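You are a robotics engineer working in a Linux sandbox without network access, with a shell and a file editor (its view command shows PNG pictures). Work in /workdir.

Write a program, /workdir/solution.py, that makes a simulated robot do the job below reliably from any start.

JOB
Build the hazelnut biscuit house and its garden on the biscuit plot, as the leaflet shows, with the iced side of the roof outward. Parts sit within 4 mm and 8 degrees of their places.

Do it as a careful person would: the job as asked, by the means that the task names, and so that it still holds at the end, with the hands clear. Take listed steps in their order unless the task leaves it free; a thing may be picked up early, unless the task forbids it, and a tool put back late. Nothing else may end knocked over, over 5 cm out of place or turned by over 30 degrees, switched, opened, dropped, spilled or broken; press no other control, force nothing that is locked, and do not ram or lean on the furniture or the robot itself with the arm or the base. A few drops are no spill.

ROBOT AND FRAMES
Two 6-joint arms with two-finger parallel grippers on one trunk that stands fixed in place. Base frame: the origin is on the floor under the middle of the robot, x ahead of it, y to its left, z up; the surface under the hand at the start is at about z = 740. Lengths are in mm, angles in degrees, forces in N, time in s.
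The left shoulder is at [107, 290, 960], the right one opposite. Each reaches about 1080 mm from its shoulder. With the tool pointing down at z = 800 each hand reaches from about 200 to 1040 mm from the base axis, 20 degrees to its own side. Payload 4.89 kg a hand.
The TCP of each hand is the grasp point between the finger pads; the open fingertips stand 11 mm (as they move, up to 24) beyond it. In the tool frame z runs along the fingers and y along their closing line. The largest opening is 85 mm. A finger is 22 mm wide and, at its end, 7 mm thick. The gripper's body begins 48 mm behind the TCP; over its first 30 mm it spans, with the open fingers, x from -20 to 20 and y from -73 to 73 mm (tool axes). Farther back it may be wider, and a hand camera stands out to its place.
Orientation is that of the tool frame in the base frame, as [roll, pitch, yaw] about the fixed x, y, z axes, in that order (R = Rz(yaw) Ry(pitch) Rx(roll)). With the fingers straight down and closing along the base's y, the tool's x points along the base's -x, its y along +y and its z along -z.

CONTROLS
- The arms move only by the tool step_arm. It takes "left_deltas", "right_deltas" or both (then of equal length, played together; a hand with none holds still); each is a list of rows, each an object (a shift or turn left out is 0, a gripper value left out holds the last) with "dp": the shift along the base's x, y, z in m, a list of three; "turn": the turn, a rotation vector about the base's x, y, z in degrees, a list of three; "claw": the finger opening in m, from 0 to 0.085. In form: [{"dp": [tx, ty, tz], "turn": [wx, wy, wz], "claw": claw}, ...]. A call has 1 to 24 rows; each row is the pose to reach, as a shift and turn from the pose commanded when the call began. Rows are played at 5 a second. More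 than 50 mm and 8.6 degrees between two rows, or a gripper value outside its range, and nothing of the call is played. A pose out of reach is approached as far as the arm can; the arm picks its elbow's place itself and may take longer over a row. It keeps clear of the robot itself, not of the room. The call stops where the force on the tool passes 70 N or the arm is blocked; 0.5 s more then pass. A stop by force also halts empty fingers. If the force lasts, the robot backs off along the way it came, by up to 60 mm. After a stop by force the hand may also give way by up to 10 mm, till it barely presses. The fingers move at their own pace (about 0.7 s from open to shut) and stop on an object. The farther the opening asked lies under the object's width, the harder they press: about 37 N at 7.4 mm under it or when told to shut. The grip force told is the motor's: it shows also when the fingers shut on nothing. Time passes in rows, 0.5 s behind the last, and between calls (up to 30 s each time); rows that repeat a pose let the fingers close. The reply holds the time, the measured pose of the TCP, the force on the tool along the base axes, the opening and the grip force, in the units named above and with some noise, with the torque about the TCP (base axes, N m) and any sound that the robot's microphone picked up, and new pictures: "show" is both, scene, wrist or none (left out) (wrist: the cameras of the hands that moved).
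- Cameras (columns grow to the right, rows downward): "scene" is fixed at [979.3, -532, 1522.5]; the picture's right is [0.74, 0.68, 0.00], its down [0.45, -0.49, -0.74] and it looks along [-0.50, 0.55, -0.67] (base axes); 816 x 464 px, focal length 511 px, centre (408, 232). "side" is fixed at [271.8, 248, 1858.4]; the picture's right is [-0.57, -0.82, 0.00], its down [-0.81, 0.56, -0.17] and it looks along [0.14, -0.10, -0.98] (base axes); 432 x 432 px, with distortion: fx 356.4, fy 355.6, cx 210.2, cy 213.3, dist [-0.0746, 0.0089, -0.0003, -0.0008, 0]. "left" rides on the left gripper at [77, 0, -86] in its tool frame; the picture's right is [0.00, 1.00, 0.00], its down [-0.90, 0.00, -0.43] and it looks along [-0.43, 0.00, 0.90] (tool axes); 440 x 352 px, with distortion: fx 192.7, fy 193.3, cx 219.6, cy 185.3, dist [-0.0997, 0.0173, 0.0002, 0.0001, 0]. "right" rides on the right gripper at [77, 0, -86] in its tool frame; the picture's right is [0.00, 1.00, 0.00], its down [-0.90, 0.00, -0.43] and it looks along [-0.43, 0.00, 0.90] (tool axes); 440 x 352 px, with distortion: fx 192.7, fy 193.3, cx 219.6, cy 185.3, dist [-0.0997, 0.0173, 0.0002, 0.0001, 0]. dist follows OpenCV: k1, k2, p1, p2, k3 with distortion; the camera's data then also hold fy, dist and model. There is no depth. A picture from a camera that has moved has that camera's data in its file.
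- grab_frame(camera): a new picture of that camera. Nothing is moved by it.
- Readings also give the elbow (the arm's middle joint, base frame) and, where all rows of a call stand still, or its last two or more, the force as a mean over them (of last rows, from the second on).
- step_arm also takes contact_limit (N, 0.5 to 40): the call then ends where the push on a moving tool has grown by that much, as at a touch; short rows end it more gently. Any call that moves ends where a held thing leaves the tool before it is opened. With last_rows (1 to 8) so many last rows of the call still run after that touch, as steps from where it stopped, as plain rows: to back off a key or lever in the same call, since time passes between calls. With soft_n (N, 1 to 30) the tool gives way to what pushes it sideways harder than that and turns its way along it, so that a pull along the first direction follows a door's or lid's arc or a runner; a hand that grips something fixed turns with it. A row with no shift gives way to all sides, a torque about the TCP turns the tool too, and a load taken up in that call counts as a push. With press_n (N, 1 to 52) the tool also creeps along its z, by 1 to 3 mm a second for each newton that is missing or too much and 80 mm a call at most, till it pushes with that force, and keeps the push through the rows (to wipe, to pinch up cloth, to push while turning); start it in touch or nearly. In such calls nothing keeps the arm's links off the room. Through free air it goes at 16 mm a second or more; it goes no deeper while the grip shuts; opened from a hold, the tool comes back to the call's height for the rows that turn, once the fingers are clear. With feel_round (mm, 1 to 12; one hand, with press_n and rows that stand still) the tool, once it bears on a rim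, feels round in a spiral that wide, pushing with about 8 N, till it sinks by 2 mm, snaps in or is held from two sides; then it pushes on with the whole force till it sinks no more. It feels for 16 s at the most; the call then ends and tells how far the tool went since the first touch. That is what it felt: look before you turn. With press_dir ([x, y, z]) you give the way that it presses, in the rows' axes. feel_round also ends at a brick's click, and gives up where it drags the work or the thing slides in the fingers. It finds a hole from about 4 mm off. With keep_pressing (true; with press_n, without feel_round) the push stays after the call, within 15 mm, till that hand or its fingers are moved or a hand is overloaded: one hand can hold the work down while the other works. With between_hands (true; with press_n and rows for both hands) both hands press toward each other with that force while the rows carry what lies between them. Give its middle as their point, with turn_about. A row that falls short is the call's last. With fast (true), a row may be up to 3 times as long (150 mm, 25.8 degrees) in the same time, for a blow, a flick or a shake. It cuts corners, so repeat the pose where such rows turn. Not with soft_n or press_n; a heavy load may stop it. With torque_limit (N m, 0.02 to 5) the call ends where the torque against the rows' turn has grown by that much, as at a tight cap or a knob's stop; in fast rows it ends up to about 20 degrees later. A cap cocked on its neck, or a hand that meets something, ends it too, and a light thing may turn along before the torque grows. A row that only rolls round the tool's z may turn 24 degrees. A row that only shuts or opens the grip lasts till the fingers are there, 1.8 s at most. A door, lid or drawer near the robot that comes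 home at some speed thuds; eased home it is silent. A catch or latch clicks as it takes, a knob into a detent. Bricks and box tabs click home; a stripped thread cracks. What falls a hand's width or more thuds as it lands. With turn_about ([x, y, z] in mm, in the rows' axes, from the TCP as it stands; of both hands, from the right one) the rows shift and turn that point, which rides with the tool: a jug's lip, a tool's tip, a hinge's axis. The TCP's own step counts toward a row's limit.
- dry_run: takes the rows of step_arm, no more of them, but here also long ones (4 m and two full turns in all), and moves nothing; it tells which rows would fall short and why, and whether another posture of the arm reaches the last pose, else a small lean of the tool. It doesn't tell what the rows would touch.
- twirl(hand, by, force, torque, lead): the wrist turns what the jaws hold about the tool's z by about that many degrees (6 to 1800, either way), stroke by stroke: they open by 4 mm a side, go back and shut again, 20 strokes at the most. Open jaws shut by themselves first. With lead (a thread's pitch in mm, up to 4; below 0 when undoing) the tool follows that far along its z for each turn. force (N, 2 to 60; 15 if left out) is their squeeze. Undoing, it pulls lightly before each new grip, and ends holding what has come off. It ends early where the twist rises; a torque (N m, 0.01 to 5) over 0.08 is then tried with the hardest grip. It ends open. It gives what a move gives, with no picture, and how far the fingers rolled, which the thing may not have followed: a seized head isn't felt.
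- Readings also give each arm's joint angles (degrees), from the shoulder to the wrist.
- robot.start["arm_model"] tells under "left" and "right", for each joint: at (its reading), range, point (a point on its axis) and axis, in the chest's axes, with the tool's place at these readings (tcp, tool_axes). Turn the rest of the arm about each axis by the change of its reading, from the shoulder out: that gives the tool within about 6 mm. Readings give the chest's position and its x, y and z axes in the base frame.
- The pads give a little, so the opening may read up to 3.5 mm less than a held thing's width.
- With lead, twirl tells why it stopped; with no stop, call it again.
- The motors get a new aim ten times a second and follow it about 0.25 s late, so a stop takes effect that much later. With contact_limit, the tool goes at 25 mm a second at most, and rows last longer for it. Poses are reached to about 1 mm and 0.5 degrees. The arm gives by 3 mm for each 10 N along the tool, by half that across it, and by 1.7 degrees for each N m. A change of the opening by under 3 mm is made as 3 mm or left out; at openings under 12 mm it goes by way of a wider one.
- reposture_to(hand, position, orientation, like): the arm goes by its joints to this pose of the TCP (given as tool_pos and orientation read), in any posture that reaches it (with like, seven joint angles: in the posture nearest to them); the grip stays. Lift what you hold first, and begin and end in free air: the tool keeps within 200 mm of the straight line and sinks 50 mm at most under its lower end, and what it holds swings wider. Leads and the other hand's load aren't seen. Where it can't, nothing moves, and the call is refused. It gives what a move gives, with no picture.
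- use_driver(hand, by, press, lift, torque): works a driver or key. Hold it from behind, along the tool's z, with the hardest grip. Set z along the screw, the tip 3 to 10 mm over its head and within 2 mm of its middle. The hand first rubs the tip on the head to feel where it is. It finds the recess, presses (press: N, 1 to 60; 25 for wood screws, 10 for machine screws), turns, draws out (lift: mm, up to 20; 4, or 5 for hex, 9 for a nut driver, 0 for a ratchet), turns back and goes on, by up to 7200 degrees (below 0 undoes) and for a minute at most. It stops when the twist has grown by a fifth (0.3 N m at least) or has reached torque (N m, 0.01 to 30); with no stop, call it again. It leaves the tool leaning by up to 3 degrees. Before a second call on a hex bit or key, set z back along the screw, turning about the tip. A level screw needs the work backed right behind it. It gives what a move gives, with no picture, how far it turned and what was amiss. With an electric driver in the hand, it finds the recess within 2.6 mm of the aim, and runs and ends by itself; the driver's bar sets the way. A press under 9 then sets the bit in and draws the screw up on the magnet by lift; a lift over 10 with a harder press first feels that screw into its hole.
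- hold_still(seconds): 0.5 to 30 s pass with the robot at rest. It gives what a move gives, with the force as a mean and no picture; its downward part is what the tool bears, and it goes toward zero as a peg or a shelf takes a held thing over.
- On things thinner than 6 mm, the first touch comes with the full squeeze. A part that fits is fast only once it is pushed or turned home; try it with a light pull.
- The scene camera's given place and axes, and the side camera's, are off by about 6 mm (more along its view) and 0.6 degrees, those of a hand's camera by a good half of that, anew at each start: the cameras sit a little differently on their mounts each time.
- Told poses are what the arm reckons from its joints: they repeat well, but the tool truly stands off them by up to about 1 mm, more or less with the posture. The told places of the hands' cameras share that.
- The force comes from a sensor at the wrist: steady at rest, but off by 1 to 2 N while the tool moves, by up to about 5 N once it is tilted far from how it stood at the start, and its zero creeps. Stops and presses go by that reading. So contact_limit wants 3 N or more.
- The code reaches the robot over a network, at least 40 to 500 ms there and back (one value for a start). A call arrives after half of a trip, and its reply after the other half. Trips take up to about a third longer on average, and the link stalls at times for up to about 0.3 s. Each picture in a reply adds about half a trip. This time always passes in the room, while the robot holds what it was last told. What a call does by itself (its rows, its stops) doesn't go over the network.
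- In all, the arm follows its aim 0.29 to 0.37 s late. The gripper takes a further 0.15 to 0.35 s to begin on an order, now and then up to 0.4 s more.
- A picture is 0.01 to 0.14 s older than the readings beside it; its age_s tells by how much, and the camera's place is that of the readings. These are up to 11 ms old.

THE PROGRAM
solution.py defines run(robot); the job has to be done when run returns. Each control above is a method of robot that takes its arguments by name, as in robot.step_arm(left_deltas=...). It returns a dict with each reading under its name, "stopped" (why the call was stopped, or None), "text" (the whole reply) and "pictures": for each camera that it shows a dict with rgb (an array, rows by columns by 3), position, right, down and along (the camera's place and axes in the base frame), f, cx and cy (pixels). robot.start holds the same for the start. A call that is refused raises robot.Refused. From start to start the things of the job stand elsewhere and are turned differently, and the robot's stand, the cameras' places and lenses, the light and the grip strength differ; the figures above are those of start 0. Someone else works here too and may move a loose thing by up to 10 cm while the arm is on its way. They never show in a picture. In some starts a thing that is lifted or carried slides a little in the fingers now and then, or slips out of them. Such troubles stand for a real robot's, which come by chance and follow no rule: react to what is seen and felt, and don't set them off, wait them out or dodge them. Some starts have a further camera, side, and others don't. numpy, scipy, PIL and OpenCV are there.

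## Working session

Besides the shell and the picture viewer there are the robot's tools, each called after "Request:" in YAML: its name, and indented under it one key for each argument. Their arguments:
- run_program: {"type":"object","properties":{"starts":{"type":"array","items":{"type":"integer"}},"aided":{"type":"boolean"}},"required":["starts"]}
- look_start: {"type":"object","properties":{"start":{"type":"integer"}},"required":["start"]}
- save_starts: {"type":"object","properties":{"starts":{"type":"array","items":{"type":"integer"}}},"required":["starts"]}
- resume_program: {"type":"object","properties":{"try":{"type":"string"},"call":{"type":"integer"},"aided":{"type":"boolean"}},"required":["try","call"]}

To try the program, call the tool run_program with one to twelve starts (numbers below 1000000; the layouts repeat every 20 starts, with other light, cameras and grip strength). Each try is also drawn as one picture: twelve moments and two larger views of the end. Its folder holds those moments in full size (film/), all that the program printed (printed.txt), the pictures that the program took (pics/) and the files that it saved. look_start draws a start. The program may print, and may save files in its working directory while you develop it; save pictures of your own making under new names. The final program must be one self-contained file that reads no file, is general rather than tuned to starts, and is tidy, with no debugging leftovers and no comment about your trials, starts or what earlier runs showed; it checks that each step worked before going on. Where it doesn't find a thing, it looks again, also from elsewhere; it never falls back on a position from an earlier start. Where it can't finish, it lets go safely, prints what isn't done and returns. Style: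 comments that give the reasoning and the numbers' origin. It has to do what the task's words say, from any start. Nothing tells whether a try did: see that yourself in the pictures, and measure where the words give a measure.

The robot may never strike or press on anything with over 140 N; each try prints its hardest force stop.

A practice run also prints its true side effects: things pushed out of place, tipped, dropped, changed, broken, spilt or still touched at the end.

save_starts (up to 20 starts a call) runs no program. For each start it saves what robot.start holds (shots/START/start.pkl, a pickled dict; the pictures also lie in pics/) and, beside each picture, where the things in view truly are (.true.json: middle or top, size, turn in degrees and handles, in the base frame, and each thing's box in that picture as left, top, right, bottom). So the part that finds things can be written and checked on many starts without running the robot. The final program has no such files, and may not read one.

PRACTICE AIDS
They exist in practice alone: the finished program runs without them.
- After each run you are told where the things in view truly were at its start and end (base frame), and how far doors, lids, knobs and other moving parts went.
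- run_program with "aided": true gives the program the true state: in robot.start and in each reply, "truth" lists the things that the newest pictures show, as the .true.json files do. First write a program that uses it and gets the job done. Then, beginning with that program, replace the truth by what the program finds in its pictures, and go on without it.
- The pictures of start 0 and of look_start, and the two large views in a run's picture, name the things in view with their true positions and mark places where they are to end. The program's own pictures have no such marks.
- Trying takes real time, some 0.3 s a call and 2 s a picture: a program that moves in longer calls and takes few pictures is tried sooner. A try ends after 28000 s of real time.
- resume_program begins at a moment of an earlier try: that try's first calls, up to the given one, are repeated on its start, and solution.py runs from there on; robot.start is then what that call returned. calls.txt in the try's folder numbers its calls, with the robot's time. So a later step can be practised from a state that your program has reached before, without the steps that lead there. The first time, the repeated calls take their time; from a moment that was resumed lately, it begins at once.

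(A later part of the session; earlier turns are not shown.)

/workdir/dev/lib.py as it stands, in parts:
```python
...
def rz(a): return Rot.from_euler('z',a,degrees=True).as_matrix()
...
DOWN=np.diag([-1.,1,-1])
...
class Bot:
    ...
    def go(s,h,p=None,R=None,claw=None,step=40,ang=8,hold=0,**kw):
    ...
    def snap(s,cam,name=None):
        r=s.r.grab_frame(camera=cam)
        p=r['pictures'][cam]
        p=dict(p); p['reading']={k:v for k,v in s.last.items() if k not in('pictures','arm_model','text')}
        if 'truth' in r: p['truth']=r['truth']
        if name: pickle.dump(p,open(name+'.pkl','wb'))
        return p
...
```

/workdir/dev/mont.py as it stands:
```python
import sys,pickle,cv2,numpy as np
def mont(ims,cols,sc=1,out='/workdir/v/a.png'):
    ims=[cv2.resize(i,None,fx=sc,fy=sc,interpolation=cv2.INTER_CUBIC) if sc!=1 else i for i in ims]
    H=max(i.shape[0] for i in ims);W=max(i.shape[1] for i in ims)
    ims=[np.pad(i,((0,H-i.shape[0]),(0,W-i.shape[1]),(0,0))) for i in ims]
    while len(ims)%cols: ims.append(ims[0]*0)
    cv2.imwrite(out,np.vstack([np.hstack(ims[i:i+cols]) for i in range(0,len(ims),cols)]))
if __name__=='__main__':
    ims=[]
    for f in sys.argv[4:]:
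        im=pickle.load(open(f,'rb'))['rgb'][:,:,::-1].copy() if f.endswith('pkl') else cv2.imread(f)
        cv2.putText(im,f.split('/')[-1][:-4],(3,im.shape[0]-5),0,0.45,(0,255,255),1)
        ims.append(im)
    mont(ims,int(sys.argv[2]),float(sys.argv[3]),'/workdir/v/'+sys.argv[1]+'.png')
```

Request:
run_program:
  starts: [1]
  aided: true

```text
start 1: the program ran to its end; ended at 115 s after 71 calls; force stops 0; side effects: none; picture: runs/005_start1/film.png
truly, at the start (base frame, mm): biscuit plot middle [471.0, 86.0, 750.0], turned -96.0 degrees; biscuit wall middle [328.0, -214.0, 785.0], turned -96.0 degrees; window gable middle [582.0, -240.0, 808.0], turned -96.0 degrees; roof panel middle [480.0, -230.0, 796.0], turned 61.0 degrees; fir tree foot middle [525.0, 435.0, 775.0], turned -90.0 degrees; fir tree crown middle [576.0, 435.0, 786.0], turned -90.0 degrees; gate post middle [372.0, 465.0, 776.0], turned -90.0 degrees; biscuit wall middle [379.0, -219.0, 785.0], turned -96.0 degrees; doorway gable middle [531.0, -235.0, 808.0], turned -96.0 degrees; roof panel middle [430.0, -225.0, 796.0], turned 61.0 degrees; fir tree foot middle [525.0, 335.0, 775.0], turned -90.0 degrees; fir tree crown middle [576.0, 335.0, 786.0], turned -90.0 degrees; gate post middle [321.0, 465.0, 776.0], turned -90.0 degrees; biscuit fence middle [474.0, 435.0, 768.0], turned -90.0 degrees; biscuit fence middle [474.0, 335.0, 768.0], turned -90.0 degrees; biscuit fence middle [423.0, 435.0, 768.0], turned -90.0 degrees
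truly, at the end (base frame, mm): biscuit plot middle [471.0, 86.0, 750.0], turned -96.0 degrees; biscuit wall middle [328.0, -214.0, 785.0], turned -96.0 degrees; window gable middle [582.0, -240.0, 808.0], turned -96.0 degrees; roof panel middle [480.0, -230.0, 796.0], turned 61.0 degrees; fir tree foot middle [525.0, 435.0, 775.0], turned -90.0 degrees; fir tree crown middle [576.0, 435.0, 786.0], turned -90.0 degrees; gate post middle [372.0, 465.0, 776.0], turned -90.0 degrees; biscuit wall middle [379.0, -219.0, 785.0], turned -96.0 degrees; doorway gable middle [531.0, -235.0, 808.0], turned -96.0 degrees; roof panel middle [430.0, -225.0, 796.0], turned 61.0 degrees; fir tree foot middle [525.0, 335.0, 775.0], turned -90.0 degrees; fir tree crown middle [576.0, 335.0, 786.0], turned -90.0 degrees; gate post middle [321.0, 465.0, 776.0], turned -90.0 degrees; biscuit fence middle [474.0, 435.0, 768.0], turned -90.0 degrees; biscuit fence middle [474.0, 335.0, 768.0], turned -90.0 degrees; biscuit fence middle [423.0, 435.0, 768.0], turned -90.0 degrees
80.0, 0.1, 180.0] [-0.2, 0.5, 0.1] 12.8
[0, -0.3, 0] 1 0 err [0.4 0.  0.2] [-180.0, 0.1, 180.0] [-0.2, 0.6, 0.2] 13.8
[0, -0.3, 0] 1 0 err [0.4 0.3 0.2] [-180.0, 0.1, 180.0] [0.0, 0.6, 0.3] 14.7
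[0, 0, -3] 1 0 err [0.3 0.4 0.2] [-180.0, 0.1, 180.0] [0.2, 0.5, 0.7] 15.7
[0, 0, -3] 1 0 err [0.3 0.5 0.1] [-180.0, 0.1, 180.0] [-0.1, 0.4, 1.1] 16.6
[0, 0, 3] 1 0 err [0.4 0.3 0.1] [-180.0, 0.1, 180.0] [-0.4, 0.8, 0.3] 17.6
[0, 0, -20] 1 0 err [ 0.4 -0.2  0.2] [-180.0, 0.1, 179.9] [0.5, 0.8, 0.0] 18.5
[0, 0, 20] 1 0 err [ 0.3 -0.2  0.1] [-180.0, 0.1, 180.0] [0.0, 0.2, 0.3] 19.5
[0, 40, 0] 1 0 err [ 0.5 -0.1  0.5] [-179.9, 0.1, 179.9] [-0.5, -0.4, 0.8] 20.4
[0, 0, 0] 1 0 err [ 0.7 -0.2  0.5] [-180.0, 0.1, 179.9] [-0.8, -0.4, 0.6] 21.4
[0, -40, 0] 1 0 err [0.2 0.  0.1] [179.9, 0.2, 180.0] [0.2, 1.1, 0.2] 22.4
[0, 0, -20] 1 0 err [0.1 0.1 0.4] [-180.0, 0.1, 180.0] [0.4, 0.3, 1.0] 23.3
[0, 0, -20] 1 0 err [0.4 0.  0.4] [-180.0, 0.1, 180.0] [-0.5, -0.4, 0.6] 24.3
[0, 0, 0] 1 10 err [0.3 0.  0.4] [-180.0, 0.1, 180.0] [-0.1, -0.3, 0.5] 27.2
chim 20 19.6 0.0 [0.0, 0.4, 0.4] 39.9
chim 19 19.6 0.1 [-0.1, 0.0, 0.7] 43.8
chim 18.5 18.4 0.0 [-0.1, 0.0, 0.2] 47.7
chim 18 18.1 1.5 [-0.1, 0.3, 0.0] 51.6
chim 17.5 18.1 0.2 [-0.4, 0.1, 0.2] 55.9
chim 17 18.1 2.5 [-0.2, 0.5, 0.7] 60.0
chim 16.5 16.0 0.1 [0.1, 0.1, 0.8] 64.2
lifted 16.7 0.0 [0.3, 0.6, 0.2]
roll 14 13.7 0.1 [-0.4, 0.3, -0.5] 83.2
roll 13 12.7 0.1 [-0.1, 0.1, -0.2] 87.1
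roll 12.5 12.7 0.1 [0.1, 0.2, -0.4] 91.0
roll 12 12.0 0.0 [-0.2, 0.3, -0.2] 94.9
roll 11.5 12.0 0.1 [-0.2, 0.2, -0.2] 98.8
roll 11 11.6 1.1 [-0.1, 0.2, -0.4] 102.8
roll 10.5 10.8 1.4 [0.1, 0.2, -0.3] 106.5
lifted 10.8 1.4 [0.4, 0.5, -0.1]
clock: 113.2
left_tool_pos: [320.9, 353.2, 786.9]
left_orientation: [179.9, 0.0, 89.7]
left_force: [0.7, 0.6, 0.1]
left_mean force: [0.74, 0.41, 0.0]
left_ft_torque: [-0.08, 0.12, 0.0]
left_gripper_width: 23.6
left_gripper_force: 0.0
left_joint angles: [-15.5, -4.6, 0.0, 159.4, 155.0, 90.0, -105.8]
left_elbow: [28.8, 404.0, 1384.1]
right_tool_pos: [541.7, -338.3, 1019.7]
right_orientation: [-180.0, 0.0, 84.3]
right_force: [-0.1, 0.2, 0.3]
right_mean force: [0.07, 0.31, 0.18]
right_ft_torque: [-0.02, -0.01, 0.0]
right_gripper_width: 33.6
right_gripper_force: 0.0
right_joint angles: [-6.3, -0.3, 0.0, 108.6, 108.4, 90.0, 89.4]
right_elbow: [58.9, -412.9, 1384.9]
left joints allow a turn about the tool's z of: [70.0, -280.0]
chest position: [0.1, 0.1, 959.9]
chest axes: [[1.0, 0.0, 0.0], [0.0, 1.0, 0.0], [0.0, 0.0, 1.0]]
```

```bash
cd /workdir; cat runs/005_start1/printed.txt | cut -c1-220
```

```text
[0, 0, 0] 1 0 err [0. 0. 0.] [-180.0, 0.1, 180.0] [0.1, 0.1, 0.0] 1.6
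[-60, 0, -160] 5 0 err [-0.1 -0.4  0.6] [-179.9, 0.1, 180.0] [-0.5, 0.5, 0.9] 3.4
[0, 0, 0] 1 0 err [ 0.2 -0.3  0.3] [-180.0, 0.1, 180.0] [-0.2, 0.3, 0.8] 4.4
[0, 0, 0] 1 4 err [ 0.2 -0.3  0.4] [-180.0, 0.1, 180.0] [-0.3, 0.8, 0.6] 6.1
[0.3, 0, 0] 1 0 err [-0.1 -0.3  0.4] [-180.0, 0.1, 180.0] [-0.8, 0.6, 0.9] 7.1
[0.3, 0, 0] 1 0 err [ 0.5 -0.5  0.2] [-180.0, 0.1, 180.0] [-0.6, 0.4, 0.4] 8.0
[0.3, 0, 0] 1 0 err [ 0.2 -0.5  0.1] [-180.0, 0.1, 180.0] [-0.3, 0.5, 0.4] 9.0
[-0.3, 0, 0] 1 0 err [ 0.4 -0.5  0.2] [-180.0, 0.1, 180.0] [-0.6, 0.4, 0.2] 9.9
[-0.3, 0, 0] 1 0 err [ 0.8 -0.5  0.2] [-180.0, 0.1, 180.0] [-0.2, 0.6, 0.3] 10.9
[0, 0.3, 0] 1 0 err [ 0.7 -0.8  0.2] [-180.0, 0.1, 180.0] [-0.1, 0.6, 0.1] 11.9
[0, 0.3, 0] 1 0 err [ 0.4 -0.2  0.2] [-180.0, 0.1, 180.0] [-0.2, 0.5, 0.1] 12.8
[0, -0.3, 0] 1 0 err [0.4 0.  0.2] [-180.0, 0.1, 180.0] [-0.2, 0.6, 0.2] 13.8
[0, -0.3, 0] 1 0 err [0.4 0.3 0.2] [-180.0, 0.1, 180.0] [0.0, 0.6, 0.3] 14.7
[0, 0, -3] 1 0 err [0.3 0.4 0.2] [-180.0, 0.1, 180.0] [0.2, 0.5, 0.7] 15.7
[0, 0, -3] 1 0 err [0.3 0.5 0.1] [-180.0, 0.1, 180.0] [-0.1, 0.4, 1.1] 16.6
[0, 0, 3] 1 0 err [0.4 0.3 0.1] [-180.0, 0.1, 180.0] [-0.4, 0.8, 0.3] 17.6
[0, 0, -20] 1 0 err [ 0.4 -0.2  0.2] [-180.0, 0.1, 179.9] [0.5, 0.8, 0.0] 18.5
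[0, 0, 20] 1 0 err [ 0.3 -0.2  0.1] [-180.0, 0.1, 180.0] [0.0, 0.2, 0.3] 19.5
[0, 40, 0] 1 0 err [ 0.5 -0.1  0.5] [-179.9, 0.1, 179.9] [-0.5, -0.4, 0.8] 20.4
[0, 0, 0] 1 0 err [ 0.7 -0.2  0.5] [-180.0, 0.1, 179.9] [-0.8, -0.4, 0.6] 21.4
[0, -40, 0] 1 0 err [0.2 0.  0.1] [179.9, 0.2, 180.0] [0.2, 1.1, 0.2] 22.4
[0, 0, -20] 1 0 err [0.1 0.1 0.4] [-180.0, 0.1, 180.0] [0.4, 0.3, 1.0] 23.3
[0, 0, -20] 1 0 err [0.4 0.  0.4] [-180.0, 0.1, 180.0] [-0.5, -0.4, 0.6] 24.3
[0, 0, 0] 1 10 err [0.3 0.  0.4] [-180.0, 0.1, 180.0] [-0.1, -0.3, 0.5] 27.2
chim 20 19.6 0.0 [0.0, 0.4, 0.4] 39.9
chim 19 19.6 0.1 [-0.1, 0.0, 0.7] 43.8
chim 18.5 18.4 0.0 [-0.1, 0.0, 0.2] 47.7
chim 18 18.1 1.5 [-0.1, 0.3, 0.0] 51.6
chim 17.5 18.1 0.2 [-0.4, 0.1, 0.2] 55.9
chim 17 18.1 2.5 [-0.2, 0.5, 0.7] 60.0
chim 16.5 16.0 0.1 [0.1, 0.1, 0.8] 64.2
lifted 16.7 0.0 [0.3, 0.6, 0.2]
roll 14 13.7 0.1 [-0.4, 0.3, -0.5] 83.2
roll 13 12.7 0.1 [-0.1, 0.1, -0.2] 87.1
roll 12.5 12.7 0.1 [0.1, 0.2, -0.4] 91.0
roll 12 12.0 0.0 [-0.2, 0.3, -0.2] 94.9
roll 11.5 12.0 0.1 [-0.2, 0.2, -0.2] 98.8
roll 11 11.6 1.1 [-0.1, 0.2, -0.4] 102.8
roll 10.5 10.8 1.4 [0.1, 0.2, -0.3] 106.5
lifted 10.8 1.4 [0.4, 0.5, -0.1]
clock: 113.2
left_tool_pos: [320.9, 353.2, 786.9]
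left_orientation: [179.9, 0.0, 89.7]
left_force: [0.7, 0.6, 0.1]
left_mean force: [0.74, 0.41, 0.0]
left_ft_torque: [-0.08, 0.12, 0.0]
left_gripper_width: 23.6
left_gripper_force: 0.0
left_joint angles: [-15.5, -4.6, 0.0, 159.4, 155.0, 90.0, -105.8]
left_elbow: [28.8, 404.0, 1384.1]
right_tool_pos: [541.7, -338.3, 1019.7]
right_orientation: [-180.0, 0.0, 84.3]
right_force: [-0.1, 0.2, 0.3]
right_mean force: [0.07, 0.31, 0.18]
right_ft_torque: [-0.02, -0.01, 0.0]
right_gripper_width: 33.6
right_gripper_force: 0.0
right_joint angles: [-6.3, -0.3, 0.0, 108.6, 108.4, 90.0, 89.4]
right_elbow: [58.9, -412.9, 1384.9]
left joints allow a turn about the tool's z of: [70.0, -280.0]
chest position: [0.1, 0.1, 959.9]
chest axes: [[1.0, 0.0, 0.0], [0.0, 1.0, 0.0], [0.0, 0.0, 1.0]]
```

```bash
cd /workdir/runs/005_start1; python3 ../../dev/mont.py a 3 1.4 {chim,roll}_{above,shut,up}.pkl
cat > /workdir/solution.py <<'E'
import sys, os
exec(open('/workdir/dev/lib.py').read())
def run(robot):
    b=Bot(robot)
    A=lambda x,y,z: np.array([455,-227.3,z])+rz(-5.7)@[x,y,0]
    B=lambda x,y,z: np.array([448.5,385,z])+[x,y,0]
    for h,name,p,yaw,op,ws in [('right','chim',A(97,-102,870),-5.7,40,[16,15.5,15,14.5,14,13.5,13,12.5,12,11,10,16]),('left','roll',B(-127.5,-32,786),0,30,[10,9.5,9,8.5,8,7.5,7,6.5,6,5,4,10])]:
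        R=rz(yaw-90)@DOWN
        b.go(h,[p[0],p[1],1020],R,claw=op)
        b.go(h,p+[0,0,60],R,hold=2)
        r=b.go(h,p,R,step=10)
        for w in ws:
            r=b.last=robot.step_arm(**{h+'_deltas':[{'claw':w/1000}]*3})
            r2=robot.hold_still(seconds=.5); print(name,w,r[h+'_gripper_width'],r[h+'_gripper_force'],r2[h+'_gripper_width'],r2[h+'_gripper_force'],[l for l in r['text'].split('\n') if 'sound' in l or 'hear' in l or 'micro' in l])
            r=b.last=robot.step_arm(**{h+'_deltas':[{'claw':(op-10)/1000}]})
        b.go(h,[p[0],p[1],1020],R)
E
```

```text
(no output)
```

View /workdir/v/a.png

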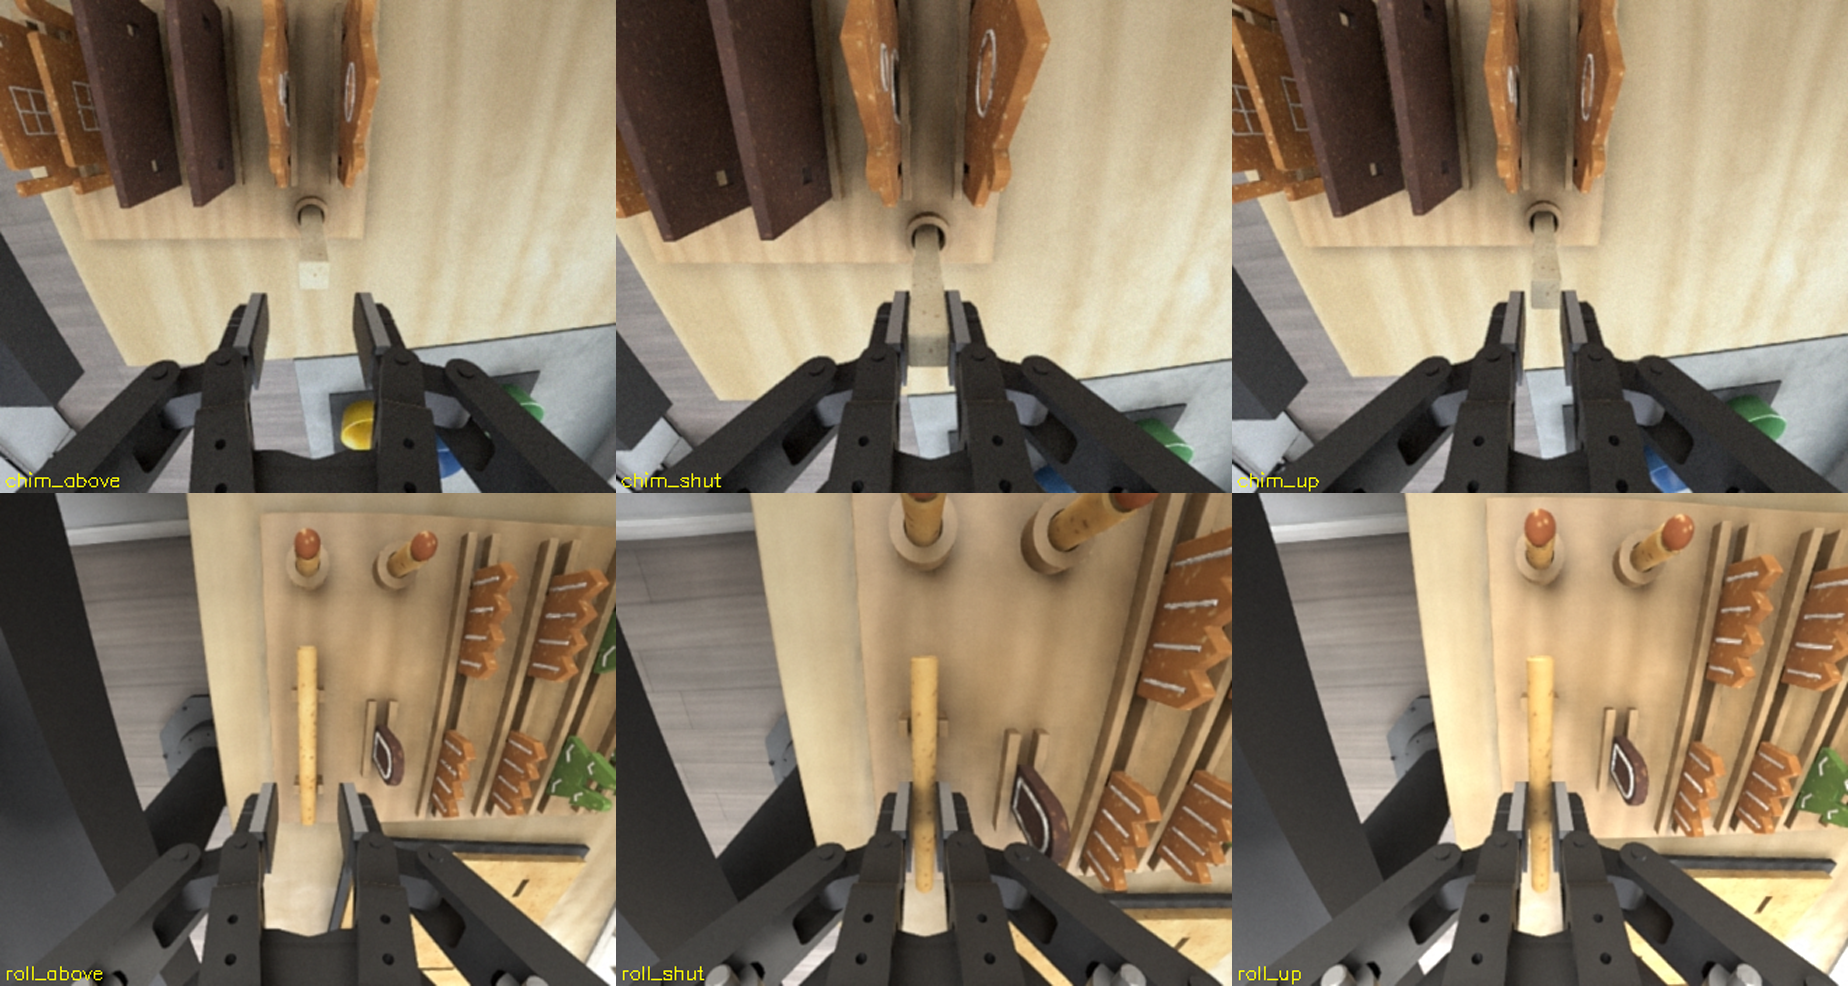

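Request:
run_program:
  starts: [1,21]
  aided: true

```text
start 1: the program ran to its end; ended at 125 s after 80 calls; force stops 0; side effects: house ridge broken; picture: runs/006_start1/film.png
truly, at the start (base frame, mm): biscuit plot middle [471.0, 86.0, 750.0], turned -96.0 degrees; biscuit wall middle [328.0, -214.0, 785.0], turned -96.0 degrees; window gable middle [582.0, -240.0, 808.0], turned -96.0 degrees; roof panel middle [480.0, -230.0, 796.0], turned 61.0 degrees; fir tree foot middle [525.0, 435.0, 775.0], turned -90.0 degrees; fir tree crown middle [576.0, 435.0, 786.0], turned -90.0 degrees; gate post middle [372.0, 465.0, 776.0], turned -90.0 degrees; biscuit wall middle [379.0, -219.0, 785.0], turned -96.0 degrees; doorway gable middle [531.0, -235.0, 808.0], turned -96.0 degrees; roof panel middle [430.0, -225.0, 796.0], turned 61.0 degrees; fir tree foot middle [525.0, 335.0, 775.0], turned -90.0 degrees; fir tree crown middle [576.0, 335.0, 786.0], turned -90.0 degrees; gate post middle [321.0, 465.0, 776.0], turned -90.0 degrees; biscuit fence middle [474.0, 435.0, 768.0], turned -90.0 degrees; biscuit fence middle [474.0, 335.0, 768.0], turned -90.0 degrees; biscuit fence middle [423.0, 435.0, 768.0], turned -90.0 degrees
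truly, at the end (base frame, mm): biscuit plot middle [471.0, 86.0, 750.0], turned -96.0 degrees; biscuit wall middle [328.0, -214.0, 785.0], turned -96.0 degrees; window gable middle [582.0, -240.0, 808.0], turned -96.0 degrees; roof panel middle [480.0, -230.0, 796.0], turned 61.0 degrees; fir tree foot middle [525.0, 435.0, 775.0], turned -90.0 degrees; fir tree crown middle [576.0, 435.0, 786.0], turned -90.0 degrees; gate post middle [372.0, 465.0, 776.0], turned -90.0 degrees; biscuit wall middle [379.0, -219.0, 785.0], turned -96.0 degrees; doorway gable middle [531.0, -235.0, 808.0], turned -96.0 degrees; roof panel middle [430.0, -225.0, 796.0], turned 61.0 degrees; fir tree foot middle [525.0, 335.0, 775.0], turned -90.0 degrees; fir tree crown middle [576.0, 335.0, 786.0], turned -90.0 degrees; gate post middle [321.0, 465.0, 776.0], turned -90.0 degrees; biscuit fence middle [474.0, 435.0, 768.0], turned -90.0 degrees; biscuit fence middle [474.0, 335.0, 768.0], turned -90.0 degrees; biscuit fence middle [423.0, 435.0, 768.0], turned -90.0 degrees
chim 16 17.7 8.5 17.7 9.5 []
chim 15.5 17.7 9.3 17.7 9.4 []
chim 15 17.7 12.3 17.7 12.4 []
chim 14.5 17.7 14.3 17.7 15.0 []
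chim 14 17.3 15.4 17.3 15.1 []
chim 13.5 17.3 16.0 17.3 15.5 []
chim 13 16.7 16.9 16.7 17.1 []
chim 12.5 16.3 17.6 16.3 18.1 []
chim 12 16.0 19.3 16.0 18.8 []
chim 11 15.2 18.9 15.2 18.9 []
chim 10 14.8 19.4 14.8 19.6 []
chim 16 16.0 0.0 16.0 0.0 []
roll 10 9.1 6.6 9.1 6.7 []
roll 9.5 8.7 7.5 8.7 7.5 []
roll 9 8.4 8.0 8.4 8.4 []
roll 8.5 9.1 3.3 9.1 3.6 []
roll 8 9.1 3.6 9.1 3.6 []
roll 7.5 6.8 11.7 6.8 12.2 []
roll 7 8.0 3.1 8.0 3.0 []
roll 6.5 6.1 15.5 6.1 15.0 []
roll 6 6.8 2.7 6.8 2.8 []
roll 5 4.4 21.3 4.4 21.4 []
roll 4 4.4 31.9 4.4 31.8 []
roll 10 10.1 0.1 10.1 0.1 []

start 21: the program ran to its end; ended at 138 s after 80 calls; force stops 0; side effects: house ridge broken; picture: runs/006_start21/film.png
truly, at the start (base frame, mm): biscuit plot middle [471.0, 86.0, 750.0], turned -96.0 degrees; biscuit wall middle [328.0, -214.0, 785.0], turned -96.0 degrees; window gable middle [582.0, -240.0, 808.0], turned -96.0 degrees; roof panel middle [480.0, -230.0, 796.0], turned 61.0 degrees; fir tree foot middle [525.0, 435.0, 775.0], turned -90.0 degrees; fir tree crown middle [576.0, 435.0, 786.0], turned -90.0 degrees; gate post middle [372.0, 465.0, 776.0], turned -90.0 degrees; biscuit wall middle [379.0, -219.0, 785.0], turned -96.0 degrees; doorway gable middle [531.0, -235.0, 808.0], turned -96.0 degrees; roof panel middle [430.0, -225.0, 796.0], turned 61.0 degrees; fir tree foot middle [525.0, 335.0, 775.0], turned -90.0 degrees; fir tree crown middle [576.0, 335.0, 786.0], turned -90.0 degrees; gate post middle [321.0, 465.0, 776.0], turned -90.0 degrees; biscuit fence middle [474.0, 435.0, 768.0], turned -90.0 degrees; biscuit fence middle [474.0, 335.0, 768.0], turned -90.0 degrees; biscuit fence middle [423.0, 435.0, 768.0], turned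 -90.0 degrees
truly, at the end (base frame, mm): biscuit plot middle [471.0, 86.0, 750.0], turned -96.0 degrees; biscuit wall middle [328.0, -214.0, 785.0], turned -96.0 degrees; window gable middle [582.0, -240.0, 808.0], turned -96.0 degrees; roof panel middle [480.0, -230.0, 796.0], turned 61.0 degrees; fir tree foot middle [525.0, 435.0, 775.0], turned -90.0 degrees; fir tree crown middle [576.0, 435.0, 786.0], turned -90.0 degrees; gate post middle [372.0, 465.0, 776.0], turned -90.0 degrees; biscuit wall middle [379.0, -219.0, 785.0], turned -96.0 degrees; doorway gable middle [531.0, -235.0, 808.0], turned -96.0 degrees; roof panel middle [430.0, -225.0, 796.0], turned 61.0 degrees; fir tree foot middle [525.0, 335.0, 775.0], turned -90.0 degrees; fir tree crown middle [576.0, 335.0, 786.0], turned -90.0 degrees; gate post middle [321.0, 465.0, 776.0], turned -90.0 degrees; biscuit fence middle [474.0, 435.0, 768.0], turned -90.0 degrees; biscuit fence middle [474.0, 335.0, 768.0], turned -90.0 degrees; biscuit fence middle [423.0, 435.0, 768.0], turned -90.0 degrees
chim 16 18.0 3.6 18.0 3.5 []
chim 15.5 18.0 4.3 18.0 4.0 []
chim 15 18.0 5.4 18.0 6.5 []
chim 14.5 17.7 8.5 17.7 8.3 []
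chim 14 17.7 8.4 17.7 8.5 []
chim 13.5 17.7 10.8 17.7 10.9 []
chim 13 17.7 12.6 17.7 12.7 []
chim 12.5 17.7 12.3 17.7 12.2 []
chim 12 17.7 12.5 17.7 13.3 []
chim 11 17.7 15.1 17.7 15.1 []
chim 10 17.7 15.2 17.7 15.4 []
chim 16 18.0 3.8 18.0 3.9 []
roll 10 10.8 2.5 10.8 1.7 []
roll 9.5 10.5 2.4 10.5 2.2 []
roll 9 10.5 2.9 10.5 2.9 []
roll 8.5 10.5 3.0 10.5 2.7 []
roll 8 9.3 8.1 9.3 8.0 []
roll 7.5 9.3 9.1 9.3 8.1 []
roll 7 9.6 7.1 9.6 7.3 []
roll 6.5 8.4 11.3 8.4 10.7 []
roll 6 8.1 12.4 8.1 12.5 []
roll 5 7.1 13.9 7.1 14.3 []
roll 4 6.8 15.2 6.8 15.7 []
roll 10 10.5 0.1 10.5 0.0 []
```

```bash
cd /workdir; cat >> dev/lib.py <<'E'
def racks(truth):
    g=lambda n:sorted([np.array(t['centre']) for t in truth if t['name']==n],key=lambda c:c[0])
    w=g('biscuit wall')[0];gw=g('window gable')[0]
    ya=np.degrees(np.arctan2(gw[1]-w[1],gw[0]-w[0])); ca=(w+gw)/2
    cr=g('fir tree crown'); po=g('gate post')
    cc=(cr[0]+cr[1])/2
    d=cc-po[0]; yb=np.degrees(np.arctan2(d[1],d[0])-np.arctan2(-80,255))
    cb=cc-rz(yb)@[127.5,0,0]
    A=lambda x,y,z: np.array([ca[0],ca[1],z])+rz(ya)@[x,y,0]
    B=lambda x,y,z: np.array([cb[0],cb[1],z])+rz(yb)@[x,y,0]
    return A,ya,B,yb
def which(truth):
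    P=[(512,-41),(471,86),(635,-74),(515,-68),(536,-92),(687,-68),(497,46),(518,-85),(590,32),(498,-70),(481,-22),(611,-32),(667,-44),(613,-87),(548,77),(487,-57),(613,38),(589,93),(489,23),(601,-24)]
    c=[t['centre'] for t in truth if t['name']=='biscuit plot'][0]
    return int(np.argmin(np.linalg.norm(np.array(P)-c[:2],axis=1)))
E
cat > /workdir/solution.py <<'E'
import sys, os
exec(open('/workdir/dev/lib.py').read())
def run(robot):
    b=Bot(robot)
    A,ya,B,yb=racks(robot.start['truth']); k=which(robot.start['truth'])-2
    for h,name,p,yaw,op,w in [('right','chim',A(97,-102,870),ya,30,[16.5,16,15,14,13,12][k]),('left','roll',B(-127.5,-32,786),yb,24,[10.5,10,9.5,9,8,7][k])]:
        R=rz(yaw-90)@DOWN
        b.go(h,[p[0],p[1],1020],R,claw=op)
        b.go(h,p+[0,0,60],R); b.snap(h,name+'_above')
        r=b.go(h,p,R,step=10)
        o=[]
        def rec(tag,r): b.last=r; o.append(f"{tag}:{r[h+'_gripper_width']}/{r[h+'_gripper_force']}")
        rec('shut',robot.step_arm(**{h+'_deltas':[{'claw':w/1000}]}))
        rec('still',robot.hold_still(seconds=1))
        rec('still',robot.hold_still(seconds=2))
        rec('again',robot.step_arm(**{h+'_deltas':[{'claw':w/1000}]*3}))
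        rec('lift',b.go(h,p+[0,0,40],R,step=10))
        rec('still',robot.hold_still(seconds=3))
        rec('lift',b.go(h,p+[0,0,150],R))
        b.snap(h,name+'_up')
        rec('down',b.go(h,p+[0,0,20],R))
        b.go(h,p+[0,0,1],R,step=5,contact_limit=4)
        r=b.last=robot.step_arm(**{h+'_deltas':[{'claw':op/1000}]})
        b.go(h,p+[0,0,100],R)
        print(name,w,*o)
E
```

```text
(no output)
```

Request:
run_program:
  starts: [2,3,4,5,6,7]
  aided: true

```text
start 2: the program ran to its end; ended at 59 s after 32 calls; force stops 0; side effects: none; picture: runs/007_start2/film.png
truly, at the start (base frame, mm): biscuit plot middle [635.0, -74.0, 750.0], turned 90.0 degrees; biscuit wall middle [469.0, -351.0, 785.0], turned -89.0 degrees; window gable middle [724.0, -347.0, 808.0], turned -89.0 degrees; roof panel middle [622.0, -349.0, 796.0], turned 68.0 degrees; fir tree foot middle [675.0, 285.0, 775.0], turned -90.0 degrees; fir tree crown middle [726.0, 285.0, 786.0], turned -90.0 degrees; gate post middle [522.0, 315.0, 776.0], turned -90.0 degrees; biscuit wall middle [520.0, -350.0, 785.0], turned -89.0 degrees; doorway gable middle [673.0, -348.0, 808.0], turned -89.0 degrees; roof panel middle [571.0, -349.0, 796.0], turned 68.0 degrees; fir tree foot middle [675.0, 185.0, 775.0], turned -90.0 degrees; fir tree crown middle [726.0, 185.0, 786.0], turned -90.0 degrees; gate post middle [471.0, 315.0, 776.0], turned -90.0 degrees; biscuit fence middle [624.0, 285.0, 768.0], turned -90.0 degrees; biscuit fence middle [624.0, 185.0, 768.0], turned -90.0 degrees; biscuit fence middle [573.0, 285.0, 768.0], turned -90.0 degrees
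truly, at the end (base frame, mm): biscuit plot middle [635.0, -74.0, 750.0], turned 90.0 degrees; biscuit wall middle [469.0, -351.0, 785.0], turned -89.0 degrees; window gable middle [724.0, -347.0, 808.0], turned -89.0 degrees; roof panel middle [622.0, -349.0, 796.0], turned 68.0 degrees; fir tree foot middle [675.0, 285.0, 775.0], turned -90.0 degrees; fir tree crown middle [726.0, 285.0, 786.0], turned -90.0 degrees; gate post middle [522.0, 315.0, 776.0], turned -90.0 degrees; biscuit wall middle [520.0, -350.0, 785.0], turned -89.0 degrees; doorway gable middle [673.0, -348.0, 808.0], turned -89.0 degrees; roof panel middle [571.0, -349.0, 796.0], turned 68.0 degrees; fir tree foot middle [675.0, 185.0, 775.0], turned -90.0 degrees; fir tree crown middle [726.0, 185.0, 786.0], turned -90.0 degrees; gate post middle [471.0, 315.0, 776.0], turned -90.0 degrees; biscuit fence middle [624.0, 285.0, 768.0], turned -90.0 degrees; biscuit fence middle [624.0, 185.0, 768.0], turned -90.0 degrees; biscuit fence middle [573.0, 285.0, 768.0], turned -90.0 degrees
chim 16.5 shut:18.0/2.5 still:18.0/2.6 still:18.0/2.6 again:18.0/2.3 lift:18.0/2.1 still:18.0/2.5 lift:18.0/2.6 down:18.0/2.8
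roll 10.5 shut:20.1/0.1 still:10.8/0.1 still:10.8/0.1 again:10.8/0.1 lift:10.8/0.0 still:10.8/0.0 lift:10.8/0.1 down:10.8/0.0

start 3: the program ran to its end; ended at 64 s after 32 calls; force stops 0; side effects: none; picture: runs/007_start3/film.png
truly, at the start (base frame, mm): biscuit plot middle [515.0, -68.0, 750.0], turned -97.0 degrees; biscuit wall middle [370.0, -409.0, 785.0], turned -82.0 degrees; window gable middle [623.0, -375.0, 808.0], turned -82.0 degrees; roof panel middle [521.0, -389.0, 796.0], turned 74.0 degrees; fir tree foot middle [575.0, 285.0, 775.0], turned -90.0 degrees; fir tree crown middle [626.0, 285.0, 786.0], turned -90.0 degrees; gate post middle [422.0, 315.0, 776.0], turned -90.0 degrees; biscuit wall middle [420.0, -402.0, 785.0], turned -82.0 degrees; doorway gable middle [572.0, -382.0, 808.0], turned -82.0 degrees; roof panel middle [471.0, -395.0, 796.0], turned 74.0 degrees; fir tree foot middle [575.0, 185.0, 775.0], turned -90.0 degrees; fir tree crown middle [626.0, 185.0, 786.0], turned -90.0 degrees; gate post middle [371.0, 315.0, 776.0], turned -90.0 degrees; biscuit fence middle [524.0, 285.0, 768.0], turned -90.0 degrees; biscuit fence middle [524.0, 185.0, 768.0], turned -90.0 degrees; biscuit fence middle [473.0, 285.0, 768.0], turned -90.0 degrees
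truly, at the end (base frame, mm): biscuit plot middle [515.0, -68.0, 750.0], turned -97.0 degrees; biscuit wall middle [370.0, -409.0, 785.0], turned -82.0 degrees; window gable middle [622.0, -375.0, 808.0], turned -82.0 degrees; roof panel middle [521.0, -389.0, 796.0], turned 74.0 degrees; fir tree foot middle [575.0, 285.0, 775.0], turned -90.0 degrees; fir tree crown middle [626.0, 285.0, 786.0], turned -90.0 degrees; gate post middle [422.0, 315.0, 776.0], turned -90.0 degrees; biscuit wall middle [420.0, -402.0, 785.0], turned -82.0 degrees; doorway gable middle [572.0, -382.0, 808.0], turned -82.0 degrees; roof panel middle [471.0, -395.0, 796.0], turned 74.0 degrees; fir tree foot middle [575.0, 185.0, 775.0], turned -90.0 degrees; fir tree crown middle [626.0, 185.0, 786.0], turned -90.0 degrees; gate post middle [371.0, 315.0, 776.0], turned -90.0 degrees; biscuit fence middle [524.0, 285.0, 768.0], turned -90.0 degrees; biscuit fence middle [524.0, 185.0, 768.0], turned -90.0 degrees; biscuit fence middle [473.0, 285.0, 768.0], turned -90.0 degrees
chim 16 shut:17.7/5.5 still:17.7/4.8 still:17.7/5.1 again:17.7/4.8 lift:17.7/4.9 still:17.7/5.0 lift:17.7/4.5 down:17.7/4.8
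roll 10 shut:8.5/7.1 still:8.5/7.3 still:8.5/6.3 again:8.5/7.2 lift:8.5/7.6 still:8.5/7.0 lift:8.5/6.8 down:8.5/7.6

start 4: the program ran to its end; ended at 62 s after 32 calls; force stops 0; side effects: none; picture: runs/007_start4/film.png
truly, at the start (base frame, mm): biscuit plot middle [536.0, -92.0, 750.0], turned -175.0 degrees; biscuit wall middle [380.0, -381.0, 785.0], turned -81.0 degrees; window gable middle [632.0, -342.0, 808.0], turned -81.0 degrees; roof panel middle [532.0, -358.0, 796.0], turned 76.0 degrees; fir tree foot middle [580.0, 286.0, 775.0], turned -92.0 degrees; fir tree crown middle [631.0, 284.0, 786.0], turned -92.0 degrees; gate post middle [429.0, 321.0, 776.0], turned -92.0 degrees; biscuit wall middle [431.0, -373.0, 785.0], turned -81.0 degrees; doorway gable middle [582.0, -350.0, 808.0], turned -81.0 degrees; roof panel middle [481.0, -365.0, 796.0], turned 76.0 degrees; fir tree foot middle [577.0, 186.0, 775.0], turned -92.0 degrees; fir tree crown middle [628.0, 184.0, 786.0], turned -92.0 degrees; gate post middle [378.0, 323.0, 776.0], turned -92.0 degrees; biscuit fence middle [529.0, 288.0, 768.0], turned -92.0 degrees; biscuit fence middle [526.0, 188.0, 768.0], turned -92.0 degrees; biscuit fence middle [478.0, 289.0, 768.0], turned -92.0 degrees
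truly, at the end (base frame, mm): biscuit plot middle [536.0, -92.0, 750.0], turned -175.0 degrees; biscuit wall middle [380.0, -381.0, 785.0], turned -81.0 degrees; window gable middle [632.0, -342.0, 808.0], turned -81.0 degrees; roof panel middle [532.0, -358.0, 796.0], turned 75.0 degrees; fir tree foot middle [580.0, 286.0, 775.0], turned -92.0 degrees; fir tree crown middle [631.0, 284.0, 786.0], turned -92.0 degrees; gate post middle [429.0, 321.0, 776.0], turned -92.0 degrees; biscuit wall middle [431.0, -373.0, 785.0], turned -81.0 degrees; doorway gable middle [582.0, -350.0, 808.0], turned -81.0 degrees; roof panel middle [481.0, -365.0, 796.0], turned 75.0 degrees; fir tree foot middle [577.0, 186.0, 775.0], turned -92.0 degrees; fir tree crown middle [628.0, 184.0, 786.0], turned -92.0 degrees; gate post middle [378.0, 323.0, 776.0], turned -92.0 degrees; biscuit fence middle [529.0, 288.0, 768.0], turned -92.0 degrees; biscuit fence middle [526.0, 188.0, 768.0], turned -92.0 degrees; biscuit fence middle [478.0, 289.0, 768.0], turned -92.0 degrees
chim 15 shut:17.6/9.6 still:17.6/8.6 still:17.6/9.4 again:17.6/9.0 lift:17.6/9.4 still:17.6/9.1 lift:17.6/8.9 down:17.6/9.7
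roll 9.5 shut:10.5/2.7 still:10.5/2.5 still:10.5/2.5 again:10.5/3.2 lift:10.5/2.7 still:10.5/2.6 lift:10.5/3.0 down:10.5/3.1

start 5: the program ran to its end; ended at 54 s after 32 calls; force stops 0; side effects: none; picture: runs/007_start5/film.png
truly, at the start (base frame, mm): biscuit plot middle [687.0, -68.0, 750.0], turned -96.0 degrees; biscuit wall middle [520.0, -381.0, 785.0], turned -86.0 degrees; window gable middle [774.0, -365.0, 808.0], turned -86.0 degrees; roof panel middle [672.0, -371.0, 796.0], turned 71.0 degrees; fir tree foot middle [725.0, 285.0, 775.0], turned -90.0 degrees; fir tree crown middle [776.0, 285.0, 786.0], turned -90.0 degrees; gate post middle [572.0, 315.0, 776.0], turned -90.0 degrees; biscuit wall middle [571.0, -378.0, 785.0], turned -86.0 degrees; doorway gable middle [723.0, -368.0, 808.0], turned -86.0 degrees; roof panel middle [622.0, -374.0, 796.0], turned 71.0 degrees; fir tree foot middle [725.0, 185.0, 775.0], turned -90.0 degrees; fir tree crown middle [776.0, 185.0, 786.0], turned -90.0 degrees; gate post middle [521.0, 315.0, 776.0], turned -90.0 degrees; biscuit fence middle [674.0, 285.0, 768.0], turned -90.0 degrees; biscuit fence middle [674.0, 185.0, 768.0], turned -90.0 degrees; biscuit fence middle [623.0, 285.0, 768.0], turned -90.0 degrees
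truly, at the end (base frame, mm): biscuit plot middle [687.0, -68.0, 750.0], turned -96.0 degrees; biscuit wall middle [519.0, -381.0, 785.0], turned -86.0 degrees; window gable middle [774.0, -365.0, 808.0], turned -86.0 degrees; roof panel middle [672.0, -371.0, 796.0], turned 70.0 degrees; fir tree foot middle [725.0, 285.0, 775.0], turned -90.0 degrees; fir tree crown middle [776.0, 285.0, 786.0], turned -90.0 degrees; gate post middle [572.0, 315.0, 776.0], turned -90.0 degrees; biscuit wall middle [570.0, -378.0, 785.0], turned -86.0 degrees; doorway gable middle [723.0, -368.0, 808.0], turned -86.0 degrees; roof panel middle [621.0, -374.0, 796.0], turned 70.0 degrees; fir tree foot middle [725.0, 185.0, 775.0], turned -90.0 degrees; fir tree crown middle [776.0, 185.0, 786.0], turned -90.0 degrees; gate post middle [521.0, 315.0, 776.0], turned -90.0 degrees; biscuit fence middle [674.0, 285.0, 768.0], turned -90.0 degrees; biscuit fence middle [674.0, 185.0, 768.0], turned -90.0 degrees; biscuit fence middle [623.0, 285.0, 768.0], turned -90.0 degrees
chim 14 shut:17.7/14.3 still:17.7/13.8 still:17.7/13.8 again:17.7/14.4 lift:17.7/13.8 still:17.7/14.3 lift:17.7/13.9 down:17.7/14.1
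roll 9 shut:9.9/6.8 still:9.9/5.8 still:9.9/5.8 again:9.9/5.9 lift:9.9/6.4 still:9.9/6.3 lift:9.9/6.1 down:9.9/6.1

start 6: the program ran to its end; ended at 63 s after 32 calls; force stops 0; side effects: house ridge on the floor; house ridge broken; picture: runs/007_start6/film.png
truly, at the start (base frame, mm): biscuit plot middle [497.0, 46.0, 750.0], turned -11.0 degrees; biscuit wall middle [371.0, -248.0, 785.0], turned -86.0 degrees; window gable middle [625.0, -231.0, 808.0], turned -86.0 degrees; roof panel middle [524.0, -238.0, 796.0], turned 71.0 degrees; fir tree foot middle [583.0, 387.0, 775.0], turned -94.0 degrees; fir tree crown middle [634.0, 383.0, 786.0], turned -94.0 degrees; gate post middle [432.0, 428.0, 776.0], turned -94.0 degrees; biscuit wall middle [422.0, -245.0, 785.0], turned -86.0 degrees; doorway gable middle [574.0, -234.0, 808.0], turned -86.0 degrees; roof panel middle [473.0, -241.0, 796.0], turned 71.0 degrees; fir tree foot middle [575.0, 287.0, 775.0], turned -94.0 degrees; fir tree crown middle [626.0, 283.0, 786.0], turned -94.0 degrees; gate post middle [382.0, 432.0, 776.0], turned -94.0 degrees; biscuit fence middle [532.0, 391.0, 768.0], turned -94.0 degrees; biscuit fence middle [525.0, 291.0, 768.0], turned -94.0 degrees; biscuit fence middle [481.0, 394.0, 768.0], turned -94.0 degrees
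truly, at the end (base frame, mm): biscuit plot middle [497.0, 46.0, 750.0], turned -11.0 degrees; biscuit wall middle [371.0, -248.0, 785.0], turned -86.0 degrees; window gable middle [625.0, -231.0, 808.0], turned -86.0 degrees; roof panel middle [523.0, -238.0, 796.0], turned 71.0 degrees; fir tree foot middle [583.0, 387.0, 775.0], turned -94.0 degrees; fir tree crown middle [634.0, 383.0, 786.0], turned -94.0 degrees; gate post middle [433.0, 428.0, 776.0], turned -94.0 degrees; biscuit wall middle [422.0, -244.0, 785.0], turned -86.0 degrees; doorway gable middle [574.0, -234.0, 808.0], turned -86.0 degrees; roof panel middle [472.0, -241.0, 796.0], turned 71.0 degrees; fir tree foot middle [576.0, 287.0, 775.0], turned -94.0 degrees; fir tree crown middle [627.0, 283.0, 786.0], turned -94.0 degrees; gate post middle [382.0, 432.0, 776.0], turned -94.0 degrees; biscuit fence middle [532.0, 391.0, 768.0], turned -94.0 degrees; biscuit fence middle [525.0, 291.0, 768.0], turned -94.0 degrees; biscuit fence middle [481.0, 394.0, 768.0], turned -94.0 degrees
chim 13 shut:17.6/17.0 still:17.6/17.1 still:17.6/17.2 again:17.6/17.3 lift:17.6/17.4 still:17.6/16.8 lift:17.6/17.1 down:17.6/17.6
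stopped stopped in row 3 (left hand): the held thing left the tool; the commanded pose is now the measured one
roll 8 shut:7.7/25.4 still:5.8/19.6 still:5.8/20.0 again:5.8/19.9 lift:5.8/19.1 still:5.8/19.6 lift:8.0/0.0 down:8.0/0.1

start 7: the program ran to its end; ended at 51 s after 32 calls; force stops 0; side effects: none; picture: runs/007_start7/film.png
truly, at the start (base frame, mm): biscuit plot middle [518.0, -85.0, 750.0], turned -15.0 degrees; biscuit wall middle [380.0, -462.0, 785.0], turned -72.0 degrees; window gable middle [622.0, -383.0, 808.0], turned -72.0 degrees; roof panel middle [525.0, -415.0, 796.0], turned 85.0 degrees; fir tree foot middle [575.0, 285.0, 775.0], turned -90.0 degrees; fir tree crown middle [626.0, 285.0, 786.0], turned -90.0 degrees; gate post middle [422.0, 315.0, 776.0], turned -90.0 degrees; biscuit wall middle [428.0, -446.0, 785.0], turned -72.0 degrees; doorway gable middle [574.0, -399.0, 808.0], turned -72.0 degrees; roof panel middle [477.0, -430.0, 796.0], turned 85.0 degrees; fir tree foot middle [575.0, 185.0, 775.0], turned -90.0 degrees; fir tree crown middle [626.0, 185.0, 786.0], turned -90.0 degrees; gate post middle [371.0, 315.0, 776.0], turned -90.0 degrees; biscuit fence middle [524.0, 285.0, 768.0], turned -90.0 degrees; biscuit fence middle [524.0, 185.0, 768.0], turned -90.0 degrees; biscuit fence middle [473.0, 285.0, 768.0], turned -90.0 degrees
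truly, at the end (base frame, mm): biscuit plot middle [518.0, -85.0, 750.0], turned -15.0 degrees; biscuit wall middle [380.0, -462.0, 785.0], turned -72.0 degrees; window gable middle [622.0, -383.0, 808.0], turned -72.0 degrees; roof panel middle [525.0, -415.0, 796.0], turned 85.0 degrees; fir tree foot middle [575.0, 285.0, 775.0], turned -90.0 degrees; fir tree crown middle [626.0, 285.0, 786.0], turned -90.0 degrees; gate post middle [422.0, 315.0, 776.0], turned -90.0 degrees; biscuit wall middle [428.0, -446.0, 785.0], turned -72.0 degrees; doorway gable middle [574.0, -399.0, 808.0], turned -72.0 degrees; roof panel middle [477.0, -431.0, 796.0], turned 85.0 degrees; fir tree foot middle [575.0, 185.0, 775.0], turned -90.0 degrees; fir tree crown middle [626.0, 185.0, 786.0], turned -90.0 degrees; gate post middle [371.0, 315.0, 776.0], turned -90.0 degrees; biscuit fence middle [524.0, 285.0, 768.0], turned -90.0 degrees; biscuit fence middle [524.0, 185.0, 768.0], turned -90.0 degrees; biscuit fence middle [473.0, 285.0, 768.0], turned -90.0 degrees
chim 12 shut:17.7/16.0 still:17.7/16.1 still:17.7/15.8 again:17.7/15.6 lift:17.7/16.1 still:17.7/16.0 lift:17.7/15.8 down:17.7/15.4
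roll 7 shut:8.4/9.5 still:8.4/9.1 still:8.4/9.1 again:8.4/8.9 lift:8.4/9.6 still:8.4/8.9 lift:8.4/9.1 down:8.4/9.1
```

```bash
cd /workdir; python3 dev/mont.py a 6 0.7 runs/007_start{2..7}/chim_above.pkl runs/007_start{2..7}/chim_up.pkl runs/007_start{2..7}/roll_above.pkl runs/007_start{2..7}/roll_up.pkl
```

```text
(no output)
```

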